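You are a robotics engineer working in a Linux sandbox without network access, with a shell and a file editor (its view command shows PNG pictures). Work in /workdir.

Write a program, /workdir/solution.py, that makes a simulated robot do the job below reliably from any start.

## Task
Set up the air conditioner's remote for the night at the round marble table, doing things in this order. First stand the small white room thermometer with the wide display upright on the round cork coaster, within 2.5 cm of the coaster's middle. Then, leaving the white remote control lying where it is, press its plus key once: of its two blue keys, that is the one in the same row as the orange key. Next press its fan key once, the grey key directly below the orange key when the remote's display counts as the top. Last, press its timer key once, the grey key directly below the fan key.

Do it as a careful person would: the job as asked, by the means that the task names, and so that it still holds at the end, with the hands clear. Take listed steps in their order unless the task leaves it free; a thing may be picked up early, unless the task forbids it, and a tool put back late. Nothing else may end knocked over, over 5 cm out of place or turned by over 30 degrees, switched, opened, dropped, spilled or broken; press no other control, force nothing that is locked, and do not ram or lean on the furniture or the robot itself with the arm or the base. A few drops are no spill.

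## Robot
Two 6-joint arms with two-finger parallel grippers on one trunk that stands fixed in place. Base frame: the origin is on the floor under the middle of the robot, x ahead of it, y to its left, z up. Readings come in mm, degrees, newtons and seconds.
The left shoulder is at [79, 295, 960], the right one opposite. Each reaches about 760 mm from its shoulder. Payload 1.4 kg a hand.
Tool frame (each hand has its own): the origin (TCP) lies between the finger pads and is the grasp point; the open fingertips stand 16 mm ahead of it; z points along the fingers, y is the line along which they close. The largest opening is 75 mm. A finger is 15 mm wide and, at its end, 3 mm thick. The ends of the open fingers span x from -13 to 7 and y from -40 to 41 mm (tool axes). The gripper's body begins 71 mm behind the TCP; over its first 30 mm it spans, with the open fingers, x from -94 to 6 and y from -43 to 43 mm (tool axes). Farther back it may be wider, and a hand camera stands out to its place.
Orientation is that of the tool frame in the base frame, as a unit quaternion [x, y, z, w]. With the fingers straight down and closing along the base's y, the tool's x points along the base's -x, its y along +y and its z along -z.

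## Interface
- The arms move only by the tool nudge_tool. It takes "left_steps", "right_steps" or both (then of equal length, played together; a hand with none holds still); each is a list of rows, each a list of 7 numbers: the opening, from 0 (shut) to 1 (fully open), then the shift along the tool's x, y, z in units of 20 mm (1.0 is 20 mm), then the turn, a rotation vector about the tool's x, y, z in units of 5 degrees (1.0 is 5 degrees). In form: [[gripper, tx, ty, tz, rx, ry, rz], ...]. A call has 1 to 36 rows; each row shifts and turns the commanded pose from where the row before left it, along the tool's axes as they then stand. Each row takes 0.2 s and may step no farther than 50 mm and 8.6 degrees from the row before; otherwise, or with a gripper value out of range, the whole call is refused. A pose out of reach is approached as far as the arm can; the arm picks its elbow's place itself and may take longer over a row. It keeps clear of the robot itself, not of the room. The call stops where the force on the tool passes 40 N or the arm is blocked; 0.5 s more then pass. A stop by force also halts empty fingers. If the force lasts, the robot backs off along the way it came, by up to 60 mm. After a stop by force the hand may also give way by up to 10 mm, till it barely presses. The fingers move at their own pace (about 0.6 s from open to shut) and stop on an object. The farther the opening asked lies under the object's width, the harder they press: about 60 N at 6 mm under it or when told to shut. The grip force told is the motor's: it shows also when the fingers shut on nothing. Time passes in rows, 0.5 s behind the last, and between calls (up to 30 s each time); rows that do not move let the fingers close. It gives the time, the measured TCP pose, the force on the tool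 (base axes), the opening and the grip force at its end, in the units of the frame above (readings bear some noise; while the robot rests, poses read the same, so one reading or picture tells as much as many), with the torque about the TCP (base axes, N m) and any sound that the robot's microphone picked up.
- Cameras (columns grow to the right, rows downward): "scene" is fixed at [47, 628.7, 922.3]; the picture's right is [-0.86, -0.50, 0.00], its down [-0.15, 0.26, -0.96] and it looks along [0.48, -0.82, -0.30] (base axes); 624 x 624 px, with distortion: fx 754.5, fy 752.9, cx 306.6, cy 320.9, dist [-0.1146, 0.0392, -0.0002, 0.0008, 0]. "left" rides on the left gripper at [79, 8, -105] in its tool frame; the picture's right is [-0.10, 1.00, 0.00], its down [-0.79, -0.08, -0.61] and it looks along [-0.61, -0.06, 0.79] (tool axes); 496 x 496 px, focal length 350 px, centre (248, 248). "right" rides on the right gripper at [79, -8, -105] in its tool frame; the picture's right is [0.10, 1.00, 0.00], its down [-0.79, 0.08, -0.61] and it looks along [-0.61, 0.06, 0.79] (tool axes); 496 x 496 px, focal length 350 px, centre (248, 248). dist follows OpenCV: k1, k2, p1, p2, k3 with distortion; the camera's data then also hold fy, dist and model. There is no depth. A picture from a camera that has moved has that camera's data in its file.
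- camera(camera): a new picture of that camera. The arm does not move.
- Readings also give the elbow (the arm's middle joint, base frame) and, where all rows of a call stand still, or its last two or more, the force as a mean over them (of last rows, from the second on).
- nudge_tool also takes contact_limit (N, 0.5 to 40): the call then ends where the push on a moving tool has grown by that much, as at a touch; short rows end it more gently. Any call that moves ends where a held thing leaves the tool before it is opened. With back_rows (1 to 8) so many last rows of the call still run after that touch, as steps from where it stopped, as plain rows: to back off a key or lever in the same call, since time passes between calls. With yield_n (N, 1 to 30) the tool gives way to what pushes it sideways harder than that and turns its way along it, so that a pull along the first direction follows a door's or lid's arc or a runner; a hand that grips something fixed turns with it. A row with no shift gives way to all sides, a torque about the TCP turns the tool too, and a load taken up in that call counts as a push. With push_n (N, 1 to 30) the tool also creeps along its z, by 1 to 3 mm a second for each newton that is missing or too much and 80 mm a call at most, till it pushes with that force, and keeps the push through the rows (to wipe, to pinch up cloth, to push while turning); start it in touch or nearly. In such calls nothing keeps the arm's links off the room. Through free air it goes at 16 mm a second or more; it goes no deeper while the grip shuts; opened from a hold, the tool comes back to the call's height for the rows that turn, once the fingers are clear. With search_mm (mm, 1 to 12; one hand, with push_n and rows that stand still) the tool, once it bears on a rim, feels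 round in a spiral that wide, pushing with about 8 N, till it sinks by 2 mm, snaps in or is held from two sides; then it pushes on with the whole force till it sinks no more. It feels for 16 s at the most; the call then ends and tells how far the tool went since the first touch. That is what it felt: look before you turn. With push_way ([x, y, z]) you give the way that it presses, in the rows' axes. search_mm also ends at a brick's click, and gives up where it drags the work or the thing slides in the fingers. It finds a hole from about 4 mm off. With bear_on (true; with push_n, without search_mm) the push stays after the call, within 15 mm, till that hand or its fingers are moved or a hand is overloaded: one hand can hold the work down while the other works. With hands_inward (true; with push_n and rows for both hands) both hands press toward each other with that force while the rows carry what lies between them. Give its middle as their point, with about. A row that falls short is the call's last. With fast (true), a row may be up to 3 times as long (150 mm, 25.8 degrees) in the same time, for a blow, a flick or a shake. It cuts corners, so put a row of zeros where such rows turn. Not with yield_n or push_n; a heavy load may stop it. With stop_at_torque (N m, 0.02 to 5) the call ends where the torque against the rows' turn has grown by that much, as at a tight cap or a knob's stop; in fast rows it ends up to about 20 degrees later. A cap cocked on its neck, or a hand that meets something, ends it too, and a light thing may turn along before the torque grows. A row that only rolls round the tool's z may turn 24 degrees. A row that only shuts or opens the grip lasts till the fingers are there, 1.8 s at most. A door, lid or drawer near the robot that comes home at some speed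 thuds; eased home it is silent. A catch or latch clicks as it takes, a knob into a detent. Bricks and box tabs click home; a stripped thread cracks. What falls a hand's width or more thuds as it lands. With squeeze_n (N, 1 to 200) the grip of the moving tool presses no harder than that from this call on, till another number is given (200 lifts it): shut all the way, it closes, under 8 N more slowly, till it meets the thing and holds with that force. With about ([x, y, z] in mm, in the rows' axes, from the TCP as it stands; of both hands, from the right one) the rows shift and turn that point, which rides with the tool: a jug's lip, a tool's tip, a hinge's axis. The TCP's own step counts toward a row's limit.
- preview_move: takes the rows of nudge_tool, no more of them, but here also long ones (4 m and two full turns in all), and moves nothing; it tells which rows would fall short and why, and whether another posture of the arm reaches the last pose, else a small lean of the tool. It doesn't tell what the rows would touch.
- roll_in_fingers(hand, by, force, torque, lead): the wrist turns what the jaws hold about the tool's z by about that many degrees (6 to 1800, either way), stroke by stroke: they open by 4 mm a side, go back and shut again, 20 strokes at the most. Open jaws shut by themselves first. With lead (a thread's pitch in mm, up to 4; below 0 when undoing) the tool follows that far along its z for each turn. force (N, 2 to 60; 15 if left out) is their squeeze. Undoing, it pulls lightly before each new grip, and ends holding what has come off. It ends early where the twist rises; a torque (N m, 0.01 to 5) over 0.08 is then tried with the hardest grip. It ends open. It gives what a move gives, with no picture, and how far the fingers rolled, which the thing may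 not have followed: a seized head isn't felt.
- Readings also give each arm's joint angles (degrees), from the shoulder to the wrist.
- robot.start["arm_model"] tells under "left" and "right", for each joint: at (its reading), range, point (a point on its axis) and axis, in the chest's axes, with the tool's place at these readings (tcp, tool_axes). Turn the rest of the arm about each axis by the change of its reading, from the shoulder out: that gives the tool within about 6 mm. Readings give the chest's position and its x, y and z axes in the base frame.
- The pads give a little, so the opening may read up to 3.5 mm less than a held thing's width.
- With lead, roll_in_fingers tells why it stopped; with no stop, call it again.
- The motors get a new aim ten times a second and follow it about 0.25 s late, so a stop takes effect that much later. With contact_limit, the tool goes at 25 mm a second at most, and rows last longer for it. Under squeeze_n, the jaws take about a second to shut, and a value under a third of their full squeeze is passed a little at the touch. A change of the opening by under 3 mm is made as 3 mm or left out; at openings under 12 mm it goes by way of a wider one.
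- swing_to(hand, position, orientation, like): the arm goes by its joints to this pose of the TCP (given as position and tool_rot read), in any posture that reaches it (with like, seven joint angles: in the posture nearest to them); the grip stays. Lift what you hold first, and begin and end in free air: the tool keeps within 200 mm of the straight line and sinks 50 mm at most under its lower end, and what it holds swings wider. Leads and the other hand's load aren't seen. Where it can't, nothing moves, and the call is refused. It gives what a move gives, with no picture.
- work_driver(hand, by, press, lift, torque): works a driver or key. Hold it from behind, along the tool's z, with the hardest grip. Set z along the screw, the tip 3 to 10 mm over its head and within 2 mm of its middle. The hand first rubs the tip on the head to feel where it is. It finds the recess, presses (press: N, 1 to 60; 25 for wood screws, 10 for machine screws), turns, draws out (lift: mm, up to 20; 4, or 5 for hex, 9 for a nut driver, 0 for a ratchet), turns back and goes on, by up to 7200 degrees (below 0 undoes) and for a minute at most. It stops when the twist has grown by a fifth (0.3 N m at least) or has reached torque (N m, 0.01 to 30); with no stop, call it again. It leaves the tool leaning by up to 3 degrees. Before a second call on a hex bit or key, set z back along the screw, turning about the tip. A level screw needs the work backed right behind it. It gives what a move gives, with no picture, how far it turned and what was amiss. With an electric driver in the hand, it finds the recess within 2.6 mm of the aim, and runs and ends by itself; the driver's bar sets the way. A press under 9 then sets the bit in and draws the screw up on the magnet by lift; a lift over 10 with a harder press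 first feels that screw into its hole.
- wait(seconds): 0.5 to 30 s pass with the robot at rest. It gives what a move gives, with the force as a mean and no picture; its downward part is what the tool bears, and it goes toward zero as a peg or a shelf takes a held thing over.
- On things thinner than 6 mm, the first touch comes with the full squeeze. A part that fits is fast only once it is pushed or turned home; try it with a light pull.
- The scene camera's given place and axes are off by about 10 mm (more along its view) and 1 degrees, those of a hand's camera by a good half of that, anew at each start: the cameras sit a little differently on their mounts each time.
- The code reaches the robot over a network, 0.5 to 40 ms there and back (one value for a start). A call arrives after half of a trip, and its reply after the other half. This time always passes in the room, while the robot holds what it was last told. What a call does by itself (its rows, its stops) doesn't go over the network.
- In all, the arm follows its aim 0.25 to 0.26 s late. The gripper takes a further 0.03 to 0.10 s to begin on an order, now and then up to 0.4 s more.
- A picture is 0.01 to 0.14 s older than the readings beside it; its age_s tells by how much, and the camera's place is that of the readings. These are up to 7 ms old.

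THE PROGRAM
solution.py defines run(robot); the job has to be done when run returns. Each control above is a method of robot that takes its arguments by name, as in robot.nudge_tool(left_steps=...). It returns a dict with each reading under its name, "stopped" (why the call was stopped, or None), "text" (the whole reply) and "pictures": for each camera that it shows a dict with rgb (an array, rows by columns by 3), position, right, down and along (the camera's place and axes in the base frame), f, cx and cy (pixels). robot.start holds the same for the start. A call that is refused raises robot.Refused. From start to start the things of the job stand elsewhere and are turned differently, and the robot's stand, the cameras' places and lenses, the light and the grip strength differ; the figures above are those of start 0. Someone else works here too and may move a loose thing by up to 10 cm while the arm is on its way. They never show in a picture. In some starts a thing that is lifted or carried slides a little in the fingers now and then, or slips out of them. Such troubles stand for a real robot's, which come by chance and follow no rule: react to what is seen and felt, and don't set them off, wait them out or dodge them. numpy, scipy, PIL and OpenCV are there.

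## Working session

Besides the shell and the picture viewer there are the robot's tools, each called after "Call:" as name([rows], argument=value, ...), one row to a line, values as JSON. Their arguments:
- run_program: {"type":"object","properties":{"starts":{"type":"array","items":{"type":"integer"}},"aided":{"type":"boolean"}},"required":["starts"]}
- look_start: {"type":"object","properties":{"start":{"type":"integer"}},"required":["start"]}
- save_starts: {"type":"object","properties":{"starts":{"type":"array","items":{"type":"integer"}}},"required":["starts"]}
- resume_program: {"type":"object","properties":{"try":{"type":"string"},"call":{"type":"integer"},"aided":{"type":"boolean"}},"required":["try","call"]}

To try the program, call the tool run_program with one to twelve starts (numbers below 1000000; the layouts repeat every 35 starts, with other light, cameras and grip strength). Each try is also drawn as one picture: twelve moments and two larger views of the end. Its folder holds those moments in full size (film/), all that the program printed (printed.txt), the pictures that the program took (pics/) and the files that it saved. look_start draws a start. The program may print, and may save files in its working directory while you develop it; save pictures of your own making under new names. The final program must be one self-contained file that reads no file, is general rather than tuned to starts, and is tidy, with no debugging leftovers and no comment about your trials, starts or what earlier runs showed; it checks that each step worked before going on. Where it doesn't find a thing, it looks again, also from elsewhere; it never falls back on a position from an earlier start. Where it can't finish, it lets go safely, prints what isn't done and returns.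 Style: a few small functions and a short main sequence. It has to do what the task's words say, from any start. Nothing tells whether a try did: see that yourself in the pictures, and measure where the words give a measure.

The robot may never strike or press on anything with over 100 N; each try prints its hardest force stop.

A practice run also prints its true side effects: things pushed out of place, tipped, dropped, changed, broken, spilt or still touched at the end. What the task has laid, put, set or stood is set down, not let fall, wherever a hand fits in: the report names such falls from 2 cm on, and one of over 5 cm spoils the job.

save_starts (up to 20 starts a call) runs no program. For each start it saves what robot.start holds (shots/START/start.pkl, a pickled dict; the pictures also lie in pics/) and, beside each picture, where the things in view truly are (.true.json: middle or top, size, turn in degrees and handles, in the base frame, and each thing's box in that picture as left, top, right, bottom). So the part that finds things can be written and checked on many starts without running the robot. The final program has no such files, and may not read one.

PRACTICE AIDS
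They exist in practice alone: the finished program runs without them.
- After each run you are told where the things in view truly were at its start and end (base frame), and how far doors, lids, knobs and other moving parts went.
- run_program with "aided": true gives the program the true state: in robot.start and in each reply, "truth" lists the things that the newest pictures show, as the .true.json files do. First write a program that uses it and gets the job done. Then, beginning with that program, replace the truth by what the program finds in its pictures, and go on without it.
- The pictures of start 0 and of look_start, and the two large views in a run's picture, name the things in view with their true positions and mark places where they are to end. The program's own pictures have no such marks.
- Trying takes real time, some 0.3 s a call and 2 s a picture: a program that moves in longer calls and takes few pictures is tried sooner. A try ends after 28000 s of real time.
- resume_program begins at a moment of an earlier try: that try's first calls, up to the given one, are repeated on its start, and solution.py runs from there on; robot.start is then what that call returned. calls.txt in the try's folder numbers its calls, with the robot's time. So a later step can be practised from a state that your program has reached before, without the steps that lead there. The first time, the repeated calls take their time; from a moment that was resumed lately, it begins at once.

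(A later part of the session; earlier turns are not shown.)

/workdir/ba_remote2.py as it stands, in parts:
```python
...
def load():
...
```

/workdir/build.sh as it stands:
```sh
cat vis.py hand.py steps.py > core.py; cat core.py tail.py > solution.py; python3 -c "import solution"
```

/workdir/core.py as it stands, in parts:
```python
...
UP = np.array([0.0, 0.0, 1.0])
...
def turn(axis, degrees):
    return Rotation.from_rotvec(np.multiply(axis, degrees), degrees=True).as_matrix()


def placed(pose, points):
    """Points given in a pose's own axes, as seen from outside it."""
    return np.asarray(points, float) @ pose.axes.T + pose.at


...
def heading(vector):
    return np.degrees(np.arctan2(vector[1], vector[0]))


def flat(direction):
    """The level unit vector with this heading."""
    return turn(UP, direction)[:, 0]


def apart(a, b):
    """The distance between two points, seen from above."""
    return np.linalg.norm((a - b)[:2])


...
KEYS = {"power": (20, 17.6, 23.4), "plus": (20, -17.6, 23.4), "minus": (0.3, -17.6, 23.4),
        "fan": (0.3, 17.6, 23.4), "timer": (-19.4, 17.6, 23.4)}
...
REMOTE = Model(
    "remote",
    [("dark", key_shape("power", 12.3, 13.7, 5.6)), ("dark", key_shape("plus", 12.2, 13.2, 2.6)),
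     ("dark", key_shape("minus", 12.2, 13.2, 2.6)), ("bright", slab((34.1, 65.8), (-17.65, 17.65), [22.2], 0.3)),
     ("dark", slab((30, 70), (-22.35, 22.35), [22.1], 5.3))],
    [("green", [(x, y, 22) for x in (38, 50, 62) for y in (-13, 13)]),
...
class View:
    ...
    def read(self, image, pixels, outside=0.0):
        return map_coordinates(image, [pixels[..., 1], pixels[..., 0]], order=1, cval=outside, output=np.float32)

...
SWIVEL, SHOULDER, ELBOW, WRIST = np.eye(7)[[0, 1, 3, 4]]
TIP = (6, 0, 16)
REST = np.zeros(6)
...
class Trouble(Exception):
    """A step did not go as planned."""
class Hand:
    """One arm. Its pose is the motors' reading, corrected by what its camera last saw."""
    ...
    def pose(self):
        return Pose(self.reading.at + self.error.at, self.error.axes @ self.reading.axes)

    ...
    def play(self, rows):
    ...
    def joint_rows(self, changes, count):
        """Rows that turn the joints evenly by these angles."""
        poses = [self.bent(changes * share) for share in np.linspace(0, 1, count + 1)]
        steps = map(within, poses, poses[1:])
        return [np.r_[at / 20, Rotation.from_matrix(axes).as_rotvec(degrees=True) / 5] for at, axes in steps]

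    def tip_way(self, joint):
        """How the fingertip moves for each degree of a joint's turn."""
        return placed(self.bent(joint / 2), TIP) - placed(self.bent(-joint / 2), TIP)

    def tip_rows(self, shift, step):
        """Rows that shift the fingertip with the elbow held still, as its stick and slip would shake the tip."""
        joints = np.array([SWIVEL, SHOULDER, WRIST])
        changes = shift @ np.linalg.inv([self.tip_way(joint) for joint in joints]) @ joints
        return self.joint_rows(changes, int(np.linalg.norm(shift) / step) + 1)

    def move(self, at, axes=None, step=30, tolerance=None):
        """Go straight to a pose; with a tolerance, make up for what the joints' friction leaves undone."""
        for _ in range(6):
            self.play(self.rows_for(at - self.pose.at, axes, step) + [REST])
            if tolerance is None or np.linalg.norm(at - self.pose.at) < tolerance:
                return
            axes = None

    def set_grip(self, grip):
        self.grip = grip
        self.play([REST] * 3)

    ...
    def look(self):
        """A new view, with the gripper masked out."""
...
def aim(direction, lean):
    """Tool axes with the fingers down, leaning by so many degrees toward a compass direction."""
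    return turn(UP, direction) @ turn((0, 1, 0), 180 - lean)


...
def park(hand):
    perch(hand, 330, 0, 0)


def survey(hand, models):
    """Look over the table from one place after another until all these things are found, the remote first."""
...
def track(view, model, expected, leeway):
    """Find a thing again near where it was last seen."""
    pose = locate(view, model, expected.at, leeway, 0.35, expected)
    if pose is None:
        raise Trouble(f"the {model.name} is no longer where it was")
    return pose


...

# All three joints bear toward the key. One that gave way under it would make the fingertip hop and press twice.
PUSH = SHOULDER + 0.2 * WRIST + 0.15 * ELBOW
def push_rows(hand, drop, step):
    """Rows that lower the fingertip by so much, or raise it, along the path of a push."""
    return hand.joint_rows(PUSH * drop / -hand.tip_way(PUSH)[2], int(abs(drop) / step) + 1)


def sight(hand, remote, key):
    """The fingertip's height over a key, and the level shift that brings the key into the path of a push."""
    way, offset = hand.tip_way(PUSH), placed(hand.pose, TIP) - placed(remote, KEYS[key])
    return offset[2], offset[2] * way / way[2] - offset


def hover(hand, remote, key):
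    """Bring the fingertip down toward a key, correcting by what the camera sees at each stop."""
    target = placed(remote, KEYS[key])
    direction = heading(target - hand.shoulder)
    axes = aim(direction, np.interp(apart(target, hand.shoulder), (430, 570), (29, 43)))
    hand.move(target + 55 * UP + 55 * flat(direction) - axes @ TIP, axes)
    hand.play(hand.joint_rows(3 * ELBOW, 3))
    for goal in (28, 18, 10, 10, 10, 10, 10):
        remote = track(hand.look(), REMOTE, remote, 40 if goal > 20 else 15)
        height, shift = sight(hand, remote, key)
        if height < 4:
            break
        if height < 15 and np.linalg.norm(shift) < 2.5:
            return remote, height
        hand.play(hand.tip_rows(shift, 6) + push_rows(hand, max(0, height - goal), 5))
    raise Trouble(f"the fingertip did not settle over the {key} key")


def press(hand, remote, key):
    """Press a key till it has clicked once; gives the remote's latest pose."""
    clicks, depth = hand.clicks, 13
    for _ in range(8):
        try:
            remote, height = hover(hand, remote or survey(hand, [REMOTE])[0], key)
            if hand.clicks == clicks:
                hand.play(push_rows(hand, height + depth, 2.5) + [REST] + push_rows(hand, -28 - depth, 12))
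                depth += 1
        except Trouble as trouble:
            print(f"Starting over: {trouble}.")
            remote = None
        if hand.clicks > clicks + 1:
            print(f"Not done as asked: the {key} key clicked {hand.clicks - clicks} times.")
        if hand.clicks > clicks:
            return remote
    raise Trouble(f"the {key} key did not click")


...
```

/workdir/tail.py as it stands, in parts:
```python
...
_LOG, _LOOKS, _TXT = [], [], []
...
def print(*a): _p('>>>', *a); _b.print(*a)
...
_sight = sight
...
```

```bash
cd /workdir; python3 - <<'E'
import json,glob,numpy as np
D=[p for f in glob.glob('runs/029_*/res.json')+glob.glob('runs/030_*/res.json') for p in json.load(open(f)) if 'n' in p]
g=lambda k:np.array([p[k] for p in D])
up=g('n')>g('down'); wu,eu=g('wu'),g('eu')
W=[-.5,-.3,-.1,.1,.25,.45,.7]; E=[-.1,.05,.15,.25,.35,.45,.55,.7,.9]
print('      ',*[f'{e:7.2f}' for e in E[:-1]])
for a,b in zip(W,W[1:]):
    print(f'{a:6.2f}',*[f'{up[m].sum():3d}/{m.sum():3d}' for m in [(wu>=a)&(wu<b)&(eu>=c)&(eu<d) for c,d in zip(E,E[1:])]])
a=json.load(open('runs/030_start152/res.json'))
print([(i,p['key'],round(p['lean'],1)) for i,p in enumerate(a) if 'trouble' in p][:30])
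print([ (i,p['key'],round(p['lean'],1), round(p.get('el',0))) for i,p in enumerate(a) if 'trouble' not in p][:30])
print([p for p in a if 'trouble' in p][:2])
E
head -40 runs/030_start152/calls.txt | cut -c1-250; ls runs/030_start152
```

```text
         -0.10    0.05    0.15    0.25    0.35    0.45    0.55    0.70
 -0.50   0/ 21   0/ 63   0/ 65   0/ 60   0/ 56   0/ 57   2/ 87   0/  0
 -0.30   0/ 38   0/ 54   0/ 52   0/ 54   0/ 51   0/ 50   2/ 90   0/  0
 -0.10   0/ 60   0/ 68   0/ 72   0/ 74   0/ 85   2/ 60  13/ 95   0/ 21
  0.10   0/ 40   0/ 60   0/ 60   0/ 57   2/ 62   9/ 60  21/ 98   0/ 17
  0.25   0/ 11   0/ 13   0/ 17   1/ 18   0/ 10   0/ 21   1/ 21   0/ 31
  0.45   1/ 34   0/ 16   0/ 19   0/ 13   4/ 24   2/ 17   1/ 28   2/ 44
[(2, 'timer', 29.2), (5, 'timer', 29.2), (11, 'timer', 29.5), (14, 'timer', 32.5), (17, 'timer', 29.4), (20, 'timer', 33.2), (23, 'timer', 30.1), (26, 'timer', 33.8), (29, 'timer', 31.5), (32, 'timer', 30.7), (35, 'timer', 30.8), (38, 'timer', 33.1), (41, 'timer', 33.2), (44, 'timer', 28.7), (47, 'timer', 28.8), (50, 'timer', 31.9), (53, 'timer', 33.0), (56, 'timer', 33.7), (59, 'timer', 30.3), (62, 'timer', 30.7), (65, 'timer', 29.6), (68, 'timer', 33.5), (71, 'timer', 30.6), (74, 'timer', 31.9), (77, 'timer', 31.3), (80, 'timer', 28.8), (83, 'timer', 33.3), (86, 'timer', 33.3), (89, 'timer', 32.7), (92, 'timer', 31.1)]
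[(0, 'plus', 35.0, 97), (1, 'fan', 30.9, 90), (3, 'plus', 30.4, 89), (4, 'fan', 30.2, 90), (6, 'plus', 32.9, 93), (7, 'fan', 32.4, 93), (8, 'timer', 33.9, 100), (9, 'plus', 30.9, 90), (10, 'fan', 33.9, 94), (12, 'plus', 32.9, 93), (13, 'fan', 30.8, 90), (15, 'plus', 33.5, 93), (16, 'fan', 32.8, 93), (18, 'plus', 33.8, 93), (19, 'fan', 31.0, 91), (21, 'plus', 33.4, 95), (22, 'fan', 35.3, 96), (24, 'plus', 30.9, 89), (25, 'fan', 34.5, 96), (27, 'plus', 32.5, 92), (28, 'fan', 35.6, 97), (30, 'plus', 34.6, 95), (31, 'fan', 31.1, 91), (33, 'plus', 35.7, 96), (34, 'fan', 34.3, 95), (36, 'plus', 35.8, 96), (37, 'fan', 30.4, 90), (39, 'plus', 32.6, 92), (40, 'fan', 33.2, 93), (42, 'plus', 31.8, 90)]
[{'lean': 29.1757886741722, 'w': 0.20398210586302562, 'e': 0.10820158517297183, 'wu': -0.23038268889504854, 'eu': 0.12690311633944817, 'speed': 2.6876840627593284, 'depth': 13.574734948912, 'up': 10.569456448884047, 'hold': 1, 'key': 'timer', 'trouble': "the right arm can't get there"}, {'lean': 29.1739670215169, 'w': 0.1362913195723982, 'e': 0.1391206637598278, 'wu': -0.21219355952126817, 'eu': 0.32321675262086647, 'speed': 2.315025240285961, 'depth': 12.783299981217102, 'up': 13.119844271371054, 'hold': 1, 'key': 'timer', 'trouble': "the right arm can't get there"}]
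1 0.1 s camera
2 0.6 s camera
3 2.8 s nudge_tool
4 2.8 s camera
5 6.8 s nudge_tool
6 9.3 s nudge_tool
7 10.4 s nudge_tool
8 10.4 s camera
9 11.9 s nudge_tool
10 12.0 s camera
11 13.8 s nudge_tool
12 13.8 s camera
13 15.2 s nudge_tool
14 15.2 s camera
15 18.1 s nudge_tool
16 19.5 s nudge_tool
17 20.8 s nudge_tool
18 21.9 s nudge_tool
19 21.9 s camera
20 23.8 s nudge_tool
21 23.8 s camera
22 26.0 s nudge_tool
23 26.0 s camera
24 27.5 s nudge_tool
25 27.5 s camera
26 30.4 s nudge_tool
27 31.6 s nudge_tool
28 32.3 s nudge_tool
29 33.1 s nudge_tool
30 34.2 s nudge_tool
31 35.3 s nudge_tool
32 36.6 s nudge_tool
33 38.4 s nudge_tool
34 38.4 s camera
35 39.8 s nudge_tool
36 42.5 s nudge_tool
37 43.6 s nudge_tool
38 44.9 s nudge_tool
39 46.1 s nudge_tool
40 47.6 s nudge_tool
calls.txt
film
film.png
log.txt
looks.pkl
pics
printed.txt
res.json
solution.py
```

```bash
cd /workdir; cat runs/030_start152/log.txt | cut -c1-600 | tail -12; python3 - <<'E'
import pickle
d=pickle.load(open('/workdir/runs/030_start152/looks.pkl','rb'))
s=d['start']; print({k:s[k] for k in s if 'position' in k or 'elbow' in k})
E
```

```text
>>> heard  looks 0
{'left_position': [382.6, 100.8, 799.8], 'left_elbow': [230.1, 207.1, 1159.2], 'right_position': [396.4, -216.4, 831.5], 'right_elbow': [217.0, -265.8, 1183.1], 'chest position': [-0.1, 0.1, 959.8]}
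```

View /workdir/runs/030_start152/film.png

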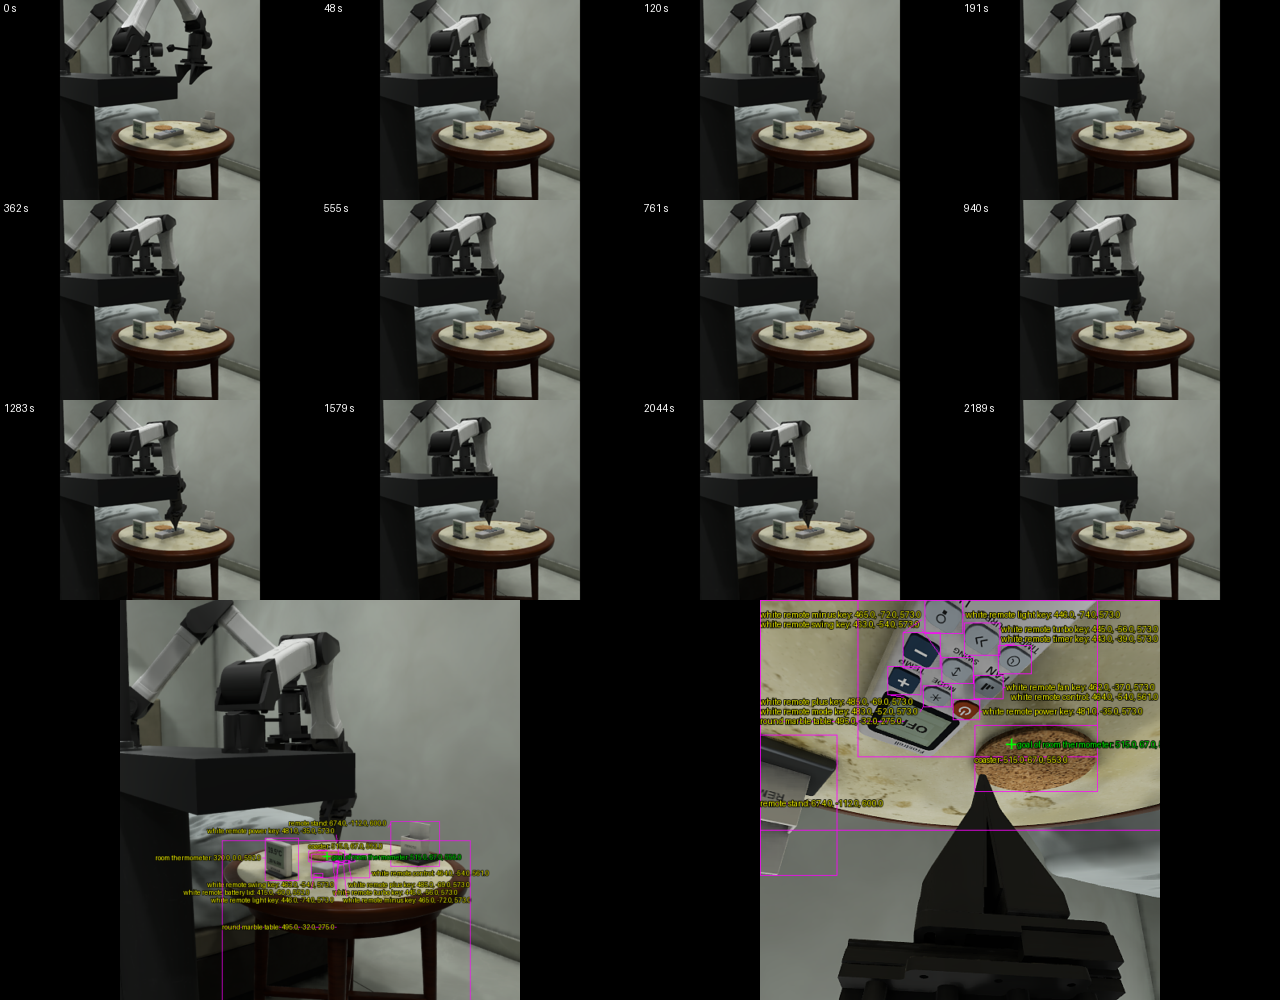

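```bash
cd /workdir; cp steps.py steps_030.py; python3 - <<'E'
s=open('steps.py').read()
old=s[s.index("# All three joints bear toward the key."):s.index("def sight(")]
new='''# Shares of the joints on the way down and up. A joint that gave way on the key would make the tip hop and press twice.
PUSH = SHOULDER + 0.15 * ELBOW + 0.2 * WRIST
RELEASE = SHOULDER + 0.15 * ELBOW - 0.2 * WRIST


def stroke_rows(hand, joints, drop, step):
    """Rows that lower the fingertip by so much, or raise it, by turning the joints in these shares."""
    return hand.joint_rows(joints * drop / -hand.tip_way(joints)[2], int(abs(drop) / step) + 1)


'''
s=s.replace(old,new)
s=s.replace("push_rows(hand, max(0, height - goal), 5)","stroke_rows(hand, PUSH, max(0, height - goal), 5)")
s=s.replace("""                hand.play(push_rows(hand, height + depth, 2.5) + [REST] + push_rows(hand, -28 - depth, 12))
""","""                down, up = stroke_rows(hand, PUSH, height + depth, 2.5), stroke_rows(hand, RELEASE, -28 - depth, 12)
                hand.play(down + [REST] + up)
""")
open('steps.py','w').write(s)
E
sh build.sh; grep -n push_rows core.py; awk 'length>120' core.py; cat exp12.py
```

```text
import json
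def _run(robot):
    global PUSH
    rng = np.random.default_rng(int(abs(robot.start['right_position'][0] * 100)))
    hand = Hand(robot, "right")
    hand.look()
    remote, = survey(hand, [REMOTE])
    hand.set_grip(0)
    out = []
    for n in range(180):
        key = ('plus', 'fan', 'timer')[n % 3]
        P = dict(lean=np.interp(apart(placed(remote, KEYS[key]), hand.shoulder), (430, 570), (29, 43)) + rng.uniform(-3, 3), w=rng.uniform(0.05, .35), e=rng.uniform(0.03, .27), speed=rng.uniform(2, 3), depth=rng.uniform(12, 14), up=rng.uniform(11, 17), hold=1, key=key)
        PUSH = SHOULDER + P['w'] * WRIST + P['e'] * ELBOW
        target = placed(remote, KEYS[key]); direction = heading(target - hand.shoulder)
        axes = aim(direction, P['lean'])
        try:
            c0 = hand.clicks
            hand.move(target + 55 * UP + 55 * flat(direction) - axes @ TIP, axes)
            hand.play(hand.joint_rows(3 * ELBOW, 3))
            for i, goal in enumerate((28, 18, 10, 10, 10, 10, 10)):
                if i == 2 or n < 3: remote = track(hand.look(), REMOTE, remote, 40)
                height, shift = _sight(hand, remote, key)
                if height < 4: raise Trouble('low')
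                if height < 15 and np.linalg.norm(shift) < 2.5: break
                hand.play(hand.tip_rows(shift, 6) + push_rows(hand, max(0, height - goal), 5))
            else: raise Trouble('unsettled')
            c1 = hand.clicks; way = hand.tip_way(PUSH); sh = shift @ turn(UP, direction)
            P.update(el=hand.joints[3], true_lean=np.degrees(np.arccos(-hand.pose.axes[2, 2])), back=np.linalg.norm(way[:2] / way[2]), height=height, mx=sh[0], my=sh[1], stops=i, r=apart(target, hand.shoulder), rx=remote.at[0], ry=remote.at[1])
            hand.play(push_rows(hand, height + P['depth'], P['speed']) + [REST] * P['hold'] + push_rows(hand, -28 - P['depth'], P['up']))
            P.update(n=hand.clicks - c1, early=c1 - c0)
        except (Trouble, robot.Refused) as t:
            P['trouble'] = str(t)
            with suppress(Trouble): hand.move(hand.pose.at + 30 * UP)
        out.append({k: (v if isinstance(v, (str, int)) else float(v)) for k, v in P.items()})
        _LOOKS.clear(); del _LOG[:-8]; _TXT.clear()
    json.dump(out, open('res.json', 'w'))
    _LOG.clear()
```

Call:
run_program(starts=[152,124,128,129,140,141], aided=true)

```text
start 152: the program ran to its end; ended at 96 s after 78 calls; force stops 0; side effects: none; picture: runs/031_start152/film.png
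truly, at the start (base frame, mm): room thermometer middle [320.0, 0.0, 592.0], turned -90.0 degrees; coaster top [515.0, 67.0, 556.0], turned -3.0 degrees; white remote plus key middle [468.0, -79.0, 573.0], slid to -0.0 (shut 0.0, open 1.0); white remote fan key middle [446.0, -45.0, 573.0], slid to -0.0 (shut 0.0, open 1.0); white remote timer key middle [427.0, -46.0, 573.0], slid to -0.0 (shut 0.0, open 1.0); white remote power key middle [466.0, -44.0, 573.0], slid to -0.0 (shut 0.0, open 1.0); coaster middle [515.0, 67.0, 553.0], turned -3.0 degrees; white remote turbo key middle [428.0, -64.0, 573.0], slid to -0.0 (shut 0.0, open 1.0); white remote swing key middle [447.0, -63.0, 573.0], slid to -0.0 (shut 0.0, open 1.0); white remote mode key middle [467.0, -61.0, 573.0], slid to -0.0 (shut 0.0, open 1.0); white remote light key middle [429.0, -82.0, 573.0], slid to -0.0 (shut 0.0, open 1.0); white remote control middle [447.0, -63.0, 561.0], turned -86.0 degrees; white remote minus key middle [448.0, -80.0, 573.0], slid to -0.0 (shut 0.0, open 1.0); round marble table middle [494.0, -32.0, 275.0], turned -90.0 degrees; remote stand middle [674.0, -112.0, 600.0], turned -90.0 degrees
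truly, at the end (base frame, mm): room thermometer middle [519.0, 67.0, 598.0], turned -25.0 degrees; coaster top [515.0, 67.0, 556.0], turned -3.0 degrees; white remote plus key middle [468.0, -79.0, 573.0], slid to -0.0 (shut 0.0, open 1.0); white remote fan key middle [446.0, -45.0, 573.0], slid to -0.0 (shut 0.0, open 1.0); white remote timer key middle [427.0, -46.0, 573.0], slid to -0.0 (shut 0.0, open 1.0); white remote light key middle [429.0, -82.0, 573.0], slid to -0.0 (shut 0.0, open 1.0); white remote minus key middle [448.0, -80.0, 573.0], slid to -0.0 (shut 0.0, open 1.0); white remote turbo key middle [428.0, -64.0, 573.0], slid to -0.0 (shut 0.0, open 1.0); white remote swing key middle [447.0, -63.0, 573.0], slid to -0.0 (shut 0.0, open 1.0); white remote mode key middle [467.0, -61.0, 573.0], slid to -0.0 (shut 0.0, open 1.0); white remote control middle [447.0, -63.0, 561.0], turned -86.0 degrees; white remote power key middle [466.0, -44.0, 573.0], slid to -0.0 (shut 0.0, open 1.0); coaster middle [515.0, 67.0, 553.0], turned -3.0 degrees; remote stand middle [674.0, -112.0, 600.0], turned -90.0 degrees
truly, parts that move: white remote plus key slides from 0 (shut) to 1 (open) mm: -0 at the start, -0 to -0 on the way, -0 at the end; white remote fan key slides from 0 (shut) to 1 (open) mm: -0 at the start, -0 to -0 on the way, -0 at the end; white remote timer key slides from 0 (shut) to 1 (open) mm: -0 at the start, -0 to -0 on the way, -0 at the end; white remote power key slides from 0 (shut) to 1 (open) mm: -0 at the start, -0 to -0 on the way, -0 at the end; white remote turbo key slides from 0 (shut) to 1 (open) mm: -0 at the start, -0 to -0 on the way, -0 at the end; white remote swing key slides from 0 (shut) to 1 (open) mm: -0 at the start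, -0 to -0 on the way, -0 at the end; white remote mode key slides from 0 (shut) to 1 (open) mm: -0 at the start, -0 to -0 on the way, -0 at the end; white remote light key slides from 0 (shut) to 1 (open) mm: -0 at the start, -0 to -0 on the way, -0 at the end
heard 1 1 1 looks 28

start 124: the program ran to its end; ended at 98 s after 79 calls; force stops 0; side effects: none; picture: runs/031_start124/film.png
truly, at the start (base frame, mm): room thermometer middle [487.0, 66.0, 592.0], turned -90.0 degrees; coaster top [610.0, 40.0, 556.0], turned -91.0 degrees; white remote plus key middle [468.0, -129.0, 573.0], slid to -0.0 (shut 0.0, open 1.0); white remote fan key middle [446.0, -95.0, 573.0], slid to -0.0 (shut 0.0, open 1.0); white remote timer key middle [427.0, -96.0, 573.0], slid to -0.0 (shut 0.0, open 1.0); white remote light key middle [429.0, -132.0, 573.0], slid to -0.0 (shut 0.0, open 1.0); white remote minus key middle [448.0, -130.0, 573.0], slid to -0.0 (shut 0.0, open 1.0); white remote turbo key middle [428.0, -114.0, 573.0], slid to -0.0 (shut 0.0, open 1.0); white remote swing key middle [447.0, -113.0, 573.0], slid to -0.0 (shut 0.0, open 1.0); white remote mode key middle [467.0, -111.0, 573.0], slid to -0.0 (shut 0.0, open 1.0); white remote control middle [447.0, -113.0, 561.0], turned -86.0 degrees; white remote power key middle [466.0, -94.0, 573.0], slid to -0.0 (shut 0.0, open 1.0); white remote battery lid middle [398.0, -116.0, 552.0], slid to 0.0 (shut 0.0, open 54.0); coaster middle [610.0, 40.0, 553.0], turned -91.0 degrees; remote stand middle [674.0, -162.0, 600.0], turned -90.0 degrees; round marble table middle [494.0, -82.0, 275.0], turned -90.0 degrees
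truly, at the end (base frame, mm): room thermometer middle [612.0, 39.0, 598.0], turned -26.0 degrees; coaster top [610.0, 40.0, 556.0], turned -91.0 degrees; white remote plus key middle [468.0, -129.0, 573.0], slid to -0.0 (shut 0.0, open 1.0); white remote fan key middle [446.0, -95.0, 573.0], slid to -0.0 (shut 0.0, open 1.0); white remote timer key middle [427.0, -96.0, 573.0], slid to -0.0 (shut 0.0, open 1.0); white remote light key middle [429.0, -132.0, 573.0], slid to -0.0 (shut 0.0, open 1.0); white remote minus key middle [448.0, -130.0, 573.0], slid to -0.0 (shut 0.0, open 1.0); white remote turbo key middle [428.0, -114.0, 573.0], slid to -0.0 (shut 0.0, open 1.0); white remote swing key middle [447.0, -113.0, 573.0], slid to -0.0 (shut 0.0, open 1.0); white remote mode key middle [467.0, -111.0, 573.0], slid to -0.0 (shut 0.0, open 1.0); white remote battery lid middle [398.0, -116.0, 552.0], slid to 0.0 (shut 0.0, open 54.0); white remote control middle [447.0, -113.0, 561.0], turned -86.0 degrees; white remote power key middle [466.0, -94.0, 573.0], slid to -0.0 (shut 0.0, open 1.0); remote stand middle [674.0, -162.0, 600.0], turned -90.0 degrees; round marble table middle [494.0, -82.0, 275.0], turned -90.0 degrees
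truly, parts that move: white remote plus key slides from 0 (shut) to 1 (open) mm: -0 at the start, -0 to -0 on the way, -0 at the end; white remote fan key slides from 0 (shut) to 1 (open) mm: -0 at the start, -0 to -0 on the way, -0 at the end; white remote timer key slides from 0 (shut) to 1 (open) mm: -0 at the start, -0 to -0 on the way, -0 at the end; white remote light key slides from 0 (shut) to 1 (open) mm: -0 at the start, -0 to -0 on the way, -0 at the end; white remote minus key slides from 0 (shut) to 1 (open) mm: -0 at the start, -0 to -0 on the way, -0 at the end; white remote turbo key slides from 0 (shut) to 1 (open) mm: -0 at the start, -0 to -0 on the way, -0 at the end; white remote swing key slides from 0 (shut) to 1 (open) mm: -0 at the start, -0 to -0 on the way, -0 at the end; white remote mode key slides from 0 (shut) to 1 (open) mm: -0 at the start, -0 to -0 on the way, -0 at the end
heard 1 1 1 looks 29

start 128: the program ran to its end; ended at 135 s after 110 calls; force stops 0; side effects: none; picture: runs/031_start128/film.png
truly, at the start (base frame, mm): room thermometer middle [492.0, -13.0, 592.0], turned -90.0 degrees; coaster top [598.0, 103.0, 556.0], turned -61.0 degrees; white remote plus key middle [418.0, -129.0, 573.0], slid to -0.0 (shut 0.0, open 1.0); white remote fan key middle [396.0, -95.0, 573.0], slid to -0.0 (shut 0.0, open 1.0); white remote timer key middle [377.0, -96.0, 573.0], slid to -0.0 (shut 0.0, open 1.0); white remote minus key middle [398.0, -130.0, 573.0], slid to -0.0 (shut 0.0, open 1.0); white remote light key middle [379.0, -131.0, 573.0], slid to -0.0 (shut 0.0, open 1.0); white remote mode key middle [417.0, -111.0, 573.0], slid to -0.0 (shut 0.0, open 1.0); white remote swing key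 middle [397.0, -113.0, 573.0], slid to -0.0 (shut 0.0, open 1.0); white remote turbo key middle [378.0, -114.0, 573.0], slid to -0.0 (shut 0.0, open 1.0); white remote control middle [397.0, -113.0, 561.0], turned -86.0 degrees; white remote power key middle [416.0, -94.0, 573.0], slid to -0.0 (shut 0.0, open 1.0); white remote battery lid middle [348.0, -116.0, 552.0], slid to 0.0 (shut 0.0, open 54.0); remote stand middle [624.0, -162.0, 600.0], turned -90.0 degrees; coaster middle [598.0, 103.0, 553.0], turned -61.0 degrees; round marble table middle [444.0, -82.0, 275.0], turned -90.0 degrees
truly, at the end (base frame, mm): room thermometer middle [609.0, 109.0, 598.0], turned -21.0 degrees; coaster top [603.0, 106.0, 556.0], turned -61.0 degrees; white remote plus key middle [418.0, -129.0, 573.0], slid to -0.0 (shut 0.0, open 1.0); white remote fan key middle [396.0, -95.0, 573.0], slid to -0.0 (shut 0.0, open 1.0); white remote timer key middle [377.0, -97.0, 573.0], slid to -0.0 (shut 0.0, open 1.0); white remote light key middle [379.0, -132.0, 573.0], slid to -0.0 (shut 0.0, open 1.0); white remote minus key middle [398.0, -130.0, 573.0], slid to -0.0 (shut 0.0, open 1.0); white remote turbo key middle [378.0, -114.0, 573.0], slid to -0.0 (shut 0.0, open 1.0); white remote swing key middle [397.0, -113.0, 573.0], slid to -0.0 (shut 0.0, open 1.0); white remote mode key middle [417.0, -111.0, 573.0], slid to -0.0 (shut 0.0, open 1.0); white remote control middle [397.0, -113.0, 561.0], turned -86.0 degrees; white remote power key middle [416.0, -94.0, 573.0], slid to -0.0 (shut 0.0, open 1.0); white remote battery lid middle [348.0, -116.0, 552.0], slid to 0.0 (shut 0.0, open 54.0); remote stand middle [624.0, -162.0, 600.0], turned -90.0 degrees; coaster middle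 [603.0, 106.0, 553.0], turned -61.0 degrees; round marble table middle [444.0, -82.0, 275.0], turned -90.0 degrees
truly, parts that move: white remote plus key slides from 0 (shut) to 1 (open) mm: -0 at the start, -0 to -0 on the way, -0 at the end; white remote fan key slides from 0 (shut) to 1 (open) mm: -0 at the start, -0 to -0 on the way, -0 at the end; white remote timer key slides from 0 (shut) to 1 (open) mm: -0 at the start, -0 to -0 on the way, -0 at the end; white remote minus key slides from 0 (shut) to 1 (open) mm: -0 at the start, -0 to -0 on the way, -0 at the end; white remote light key slides from 0 (shut) to 1 (open) mm: -0 at the start, -0 to -0 on the way, -0 at the end; white remote mode key slides from 0 (shut) to 1 (open) mm: -0 at the start, -0 to -0 on the way, -0 at the end; white remote swing key slides from 0 (shut) to 1 (open) mm: -0 at the start, -0 to -0 on the way, -0 at the end; white remote turbo key slides from 0 (shut) to 1 (open) mm: -0 at the start, -0 to -0 on the way, -0 at the end
Starting over: the thermometer hangs too low in the fingers.
heard 1 1 1 looks 36

start 129: the program ran to its end; ended at 104 s after 84 calls; force stops 0; side effects: none; picture: runs/031_start129/film.png
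truly, at the start (base frame, mm): room thermometer middle [448.0, 153.0, 592.0], turned -90.0 degrees; coaster top [628.0, 160.0, 556.0], turned 129.0 degrees; white remote plus key middle [518.0, -29.0, 573.0], slid to -0.0 (shut 0.0, open 1.0); white remote fan key middle [496.0, 5.0, 573.0], slid to -0.0 (shut 0.0, open 1.0); white remote timer key middle [477.0, 4.0, 573.0], slid to -0.0 (shut 0.0, open 1.0); coaster middle [628.0, 160.0, 553.0], turned 129.0 degrees; white remote light key middle [479.0, -32.0, 573.0], slid to -0.0 (shut 0.0, open 1.0); white remote turbo key middle [478.0, -14.0, 573.0], slid to -0.0 (shut 0.0, open 1.0); white remote minus key middle [498.0, -30.0, 573.0], slid to -0.0 (shut 0.0, open 1.0); white remote power key middle [516.0, 6.0, 573.0], slid to -0.0 (shut 0.0, open 1.0); white remote swing key middle [497.0, -13.0, 573.0], slid to -0.0 (shut 0.0, open 1.0); white remote mode key middle [517.0, -11.0, 573.0], slid to -0.0 (shut 0.0, open 1.0); white remote control middle [497.0, -13.0, 561.0], turned -86.0 degrees; round marble table middle [545.0, 18.0, 275.0], turned -90.0 degrees
truly, at the end (base frame, mm): room thermometer middle [633.0, 161.0, 598.0], turned -11.0 degrees; coaster top [628.0, 160.0, 556.0], turned 129.0 degrees; white remote plus key middle [518.0, -29.0, 573.0], slid to -0.0 (shut 0.0, open 1.0); white remote fan key middle [496.0, 5.0, 573.0], slid to -0.0 (shut 0.0, open 1.0); white remote timer key middle [477.0, 4.0, 573.0], slid to -0.0 (shut 0.0, open 1.0); white remote light key middle [479.0, -32.0, 573.0], slid to -0.0 (shut 0.0, open 1.0); white remote minus key middle [498.0, -30.0, 573.0], slid to -0.0 (shut 0.0, open 1.0); white remote turbo key middle [478.0, -14.0, 573.0], slid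 to -0.0 (shut 0.0, open 1.0); coaster middle [628.0, 160.0, 553.0], turned 129.0 degrees; white remote swing key middle [497.0, -13.0, 573.0], slid to -0.0 (shut 0.0, open 1.0); white remote mode key middle [517.0, -11.0, 573.0], slid to -0.0 (shut 0.0, open 1.0); white remote control middle [497.0, -13.0, 561.0], turned -86.0 degrees; white remote power key middle [516.0, 6.0, 573.0], slid to -0.0 (shut 0.0, open 1.0)
truly, parts that move: white remote plus key slides from 0 (shut) to 1 (open) mm: -0 at the start, -0 to -0 on the way, -0 at the end; white remote fan key slides from 0 (shut) to 1 (open) mm: -0 at the start, -0 to -0 on the way, -0 at the end; white remote timer key slides from 0 (shut) to 1 (open) mm: -0 at the start, -0 to -0 on the way, -0 at the end; white remote light key slides from 0 (shut) to 1 (open) mm: -0 at the start, -0 to -0 on the way, -0 at the end; white remote turbo key slides from 0 (shut) to 1 (open) mm: -0 at the start, -0 to -0 on the way, -0 at the end; white remote minus key slides from 0 (shut) to 1 (open) mm: -0 at the start, -0 to -0 on the way, -0 at the end; white remote power key slides from 0 (shut) to 1 (open) mm: -0 at the start, -0 to -0 on the way, -0 at the end; white remote swing key slides from 0 (shut) to 1 (open) mm: -0 at the start, -0 to -0 on the way, -0 at the end
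heard 1 1 1 looks 28

start 140: the program ran to its end; ended at 122 s after 93 calls; force stops 0; side effects: none; picture: runs/031_start140/film.png
truly, at the start (base frame, mm): room thermometer middle [434.0, 161.0, 592.0], turned -90.0 degrees; coaster top [630.0, 81.0, 556.0], turned -135.0 degrees; white remote plus key middle [518.0, -79.0, 573.0], slid to -0.0 (shut 0.0, open 1.0); white remote fan key middle [496.0, -45.0, 573.0], slid to -0.0 (shut 0.0, open 1.0); white remote timer key middle [477.0, -46.0, 573.0], slid to -0.0 (shut 0.0, open 1.0); white remote light key middle [479.0, -82.0, 573.0], slid to -0.0 (shut 0.0, open 1.0); white remote minus key middle [498.0, -80.0, 573.0], slid to -0.0 (shut 0.0, open 1.0); white remote turbo key middle [478.0, -64.0, 573.0], slid to -0.0 (shut 0.0, open 1.0); white remote swing key middle [497.0, -63.0, 573.0], slid to -0.0 (shut 0.0, open 1.0); white remote mode key middle [517.0, -61.0, 573.0], slid to -0.0 (shut 0.0, open 1.0); white remote battery lid middle [448.0, -66.0, 552.0], slid to 0.0 (shut 0.0, open 54.0); white remote control middle [497.0, -63.0, 561.0], turned -86.0 degrees; white remote power key middle [516.0, -44.0, 573.0], slid to -0.0 (shut 0.0, open 1.0); coaster middle [630.0, 81.0, 553.0], turned -135.0 degrees; round marble table middle [544.0, -32.0, 275.0], turned -90.0 degrees; remote stand middle [724.0, -112.0, 600.0], turned -90.0 degrees
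truly, at the end (base frame, mm): room thermometer middle [629.0, 83.0, 598.0], turned -18.0 degrees; coaster top [630.0, 81.0, 556.0], turned -135.0 degrees; white remote plus key middle [518.0, -79.0, 573.0], slid to -0.0 (shut 0.0, open 1.0); white remote fan key middle [496.0, -45.0, 573.0], slid to -0.0 (shut 0.0, open 1.0); white remote timer key middle [477.0, -46.0, 573.0], slid to -0.0 (shut 0.0, open 1.0); white remote light key middle [479.0, -82.0, 573.0], slid to -0.0 (shut 0.0, open 1.0); white remote minus key middle [498.0, -80.0, 573.0], slid to -0.0 (shut 0.0, open 1.0); white remote turbo key middle [478.0, -64.0, 573.0], slid to -0.0 (shut 0.0, open 1.0); white remote swing key middle [497.0, -63.0, 573.0], slid to -0.0 (shut 0.0, open 1.0); white remote battery lid middle [448.0, -66.0, 552.0], slid to 0.0 (shut 0.0, open 54.0); white remote mode key middle [517.0, -61.0, 573.0], slid to -0.0 (shut 0.0, open 1.0); white remote control middle [497.0, -63.0, 561.0], turned -86.0 degrees; white remote power key middle [516.0, -44.0, 573.0], slid to -0.0 (shut 0.0, open 1.0); coaster middle [630.0, 81.0, 553.0], turned -135.0 degrees
truly, parts that move: white remote plus key slides from 0 (shut) to 1 (open) mm: -0 at the start, -0 to -0 on the way, -0 at the end; white remote fan key slides from 0 (shut) to 1 (open) mm: -0 at the start, -0 to -0 on the way, -0 at the end; white remote timer key slides from 0 (shut) to 1 (open) mm: -0 at the start, -0 to -0 on the way, -0 at the end; white remote light key slides from 0 (shut) to 1 (open) mm: -0 at the start, -0 to -0 on the way, -0 at the end; white remote minus key slides from 0 (shut) to 1 (open) mm: -0 at the start, -0 to -0 on the way, -0 at the end; white remote turbo key slides from 0 (shut)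 to 1 (open) mm: -0 at the start, -0 to -0 on the way, -0 at the end; white remote swing key slides from 0 (shut) to 1 (open) mm: -0 at the start, -0 to -0 on the way, -0 at the end; white remote mode key slides from 0 (shut) to 1 (open) mm: -0 at the start, -0 to -0 on the way, -0 at the end
Starting over: the thermometer is no longer where it was.
heard 1 1 1 looks 34

start 141: the program ran to its end; ended at 99 s after 78 calls; force stops 0; side effects: none; picture: runs/031_start141/film.png
truly, at the start (base frame, mm): room thermometer middle [406.0, -2.0, 592.0], turned -90.0 degrees; coaster top [601.0, 38.0, 556.0], turned -131.0 degrees; white remote plus key middle [418.0, -129.0, 573.0], slid to -0.0 (shut 0.0, open 1.0); white remote fan key middle [396.0, -95.0, 573.0], slid to -0.0 (shut 0.0, open 1.0); white remote timer key middle [377.0, -96.0, 573.0], slid to -0.0 (shut 0.0, open 1.0); white remote light key middle [379.0, -131.0, 573.0], slid to -0.0 (shut 0.0, open 1.0); white remote minus key middle [398.0, -130.0, 573.0], slid to -0.0 (shut 0.0, open 1.0); white remote turbo key middle [378.0, -114.0, 573.0], slid to -0.0 (shut 0.0, open 1.0); white remote swing key middle [397.0, -113.0, 573.0], slid to -0.0 (shut 0.0, open 1.0); white remote mode key middle [417.0, -111.0, 573.0], slid to -0.0 (shut 0.0, open 1.0); white remote control middle [397.0, -113.0, 561.0], turned -86.0 degrees; white remote power key middle [416.0, -94.0, 573.0], slid to -0.0 (shut 0.0, open 1.0); white remote battery lid middle [348.0, -116.0, 552.0], slid to 0.0 (shut 0.0, open 54.0); coaster middle [601.0, 38.0, 553.0], turned -131.0 degrees; round marble table middle [444.0, -82.0, 275.0], turned -90.0 degrees; remote stand middle [624.0, -162.0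, 600.0], turned -90.0 degrees
truly, at the end (base frame, mm): room thermometer middle [606.0, 38.0, 598.0], turned -25.0 degrees; coaster top [601.0, 38.0, 556.0], turned -131.0 degrees; white remote plus key middle [418.0, -129.0, 573.0], slid to -0.0 (shut 0.0, open 1.0); white remote fan key middle [396.0, -95.0, 573.0], slid to -0.0 (shut 0.0, open 1.0); white remote timer key middle [377.0, -96.0, 573.0], slid to -0.0 (shut 0.0, open 1.0); white remote light key middle [379.0, -132.0, 573.0], slid to -0.0 (shut 0.0, open 1.0); white remote minus key middle [398.0, -130.0, 573.0], slid to -0.0 (shut 0.0, open 1.0); white remote turbo key middle [378.0, -114.0, 573.0], slid to -0.0 (shut 0.0, open 1.0); white remote swing key middle [397.0, -113.0, 573.0], slid to -0.0 (shut 0.0, open 1.0); white remote mode key middle [417.0, -111.0, 573.0], slid to -0.0 (shut 0.0, open 1.0); white remote control middle [397.0, -113.0, 561.0], turned -86.0 degrees; white remote power key middle [416.0, -94.0, 573.0], slid to -0.0 (shut 0.0, open 1.0); white remote battery lid middle [348.0, -116.0, 552.0], slid to 0.0 (shut 0.0, open 54.0); remote stand middle [624.0, -162.0, 600.0], turned -90.0 degrees; round marble table middle [444.0, -82.0, 275.0], turned -90.0 degrees; coaster middle [601.0, 38.0, 553.0], turned -131.0 degrees
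truly, parts that move: white remote plus key slides from 0 (shut) to 1 (open) mm: -0 at the start, -0 to -0 on the way, -0 at the end; white remote fan key slides from 0 (shut) to 1 (open) mm: -0 at the start, -0 to -0 on the way, -0 at the end; white remote timer key slides from 0 (shut) to 1 (open) mm: -0 at the start, -0 to -0 on the way, -0 at the end; white remote light key slides from 0 (shut) to 1 (open) mm: -0 at the start, -0 to -0 on the way, -0 at the end; white remote minus key slides from 0 (shut) to 1 (open) mm: -0 at the start, -0 to -0 on the way, -0 at the end; white remote turbo key slides from 0 (shut) to 1 (open) mm: -0 at the start, -0 to -0 on the way, -0 at the end; white remote swing key slides from 0 (shut) to 1 (open) mm: -0 at the start, -0 to -0 on the way, -0 at the end; white remote mode key slides from 0 (shut) to 1 (open) mm: -0 at the start, -0 to -0 on the way, -0 at the end
heard 1 1 1 looks 28
```

```bash
cd /workdir; cat > exp16.py <<'E'

import json
def _run(robot):
    rng = np.random.default_rng(int(abs(robot.start['right_position'][0] * 100)))
    park(Hand(robot, "left"))
    hand = Hand(robot, "right")
    remote, = survey(hand, [REMOTE])
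    hand.set_grip(0)
    out = []
    for n in range(240):
        key = ('plus', 'fan', 'timer')[n % 3]
        P = dict(lean=np.interp(apart(placed(remote, KEYS[key]), hand.shoulder), (430, 570), (29, 43)) + rng.uniform(-1, 1), key=key)
        target = placed(remote, KEYS[key]); direction = heading(target - hand.shoulder)
        axes = aim(direction, P['lean'])
        try:
            c0 = hand.clicks
            hand.move(target + 55 * UP + 55 * flat(direction) - axes @ TIP, axes)
            hand.play(hand.joint_rows(3 * ELBOW, 3))
            for i, goal in enumerate((28, 18, 10, 10, 10, 10, 10)):
                if i == 2 or n < 3: remote = track(hand.look(), REMOTE, remote, 40)
                height, shift = _sight(hand, remote, key)
                if height < 4: raise Trouble('low')
                if height < 15 and np.linalg.norm(shift) < 2.5: break
                hand.play(hand.tip_rows(shift, 6) + stroke_rows(hand, PUSH, max(0, height - goal), 5))
            else: raise Trouble('unsettled')
            c1 = hand.clicks; sh = shift @ turn(UP, direction)
            P.update(el=hand.joints[3], true_lean=np.degrees(np.arccos(-hand.pose.axes[2, 2])), height=height, mx=sh[0], my=sh[1], stops=i, r=apart(target, hand.shoulder), rx=remote.at[0], ry=remote.at[1])
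            hand.play(stroke_rows(hand, PUSH, height + 13, 2.5) + [REST] + stroke_rows(hand, RELEASE, -41, 12))
            P.update(n=hand.clicks - c1, early=c1 - c0)
        except (Trouble, robot.Refused) as t:
            P['trouble'] = str(t)
            with suppress(Trouble): hand.move(hand.pose.at + 30 * UP)
        out.append({k: (v if isinstance(v, (str, int)) else float(v)) for k, v in P.items()})
        _LOOKS.clear(); del _LOG[:-8]; _TXT.clear()
    json.dump(out, open('res.json', 'w'))
    _LOG.clear()
E
cat core.py tail.py exp16.py > solution.py; python3 -c "import solution"
```

```text
(no output)
```

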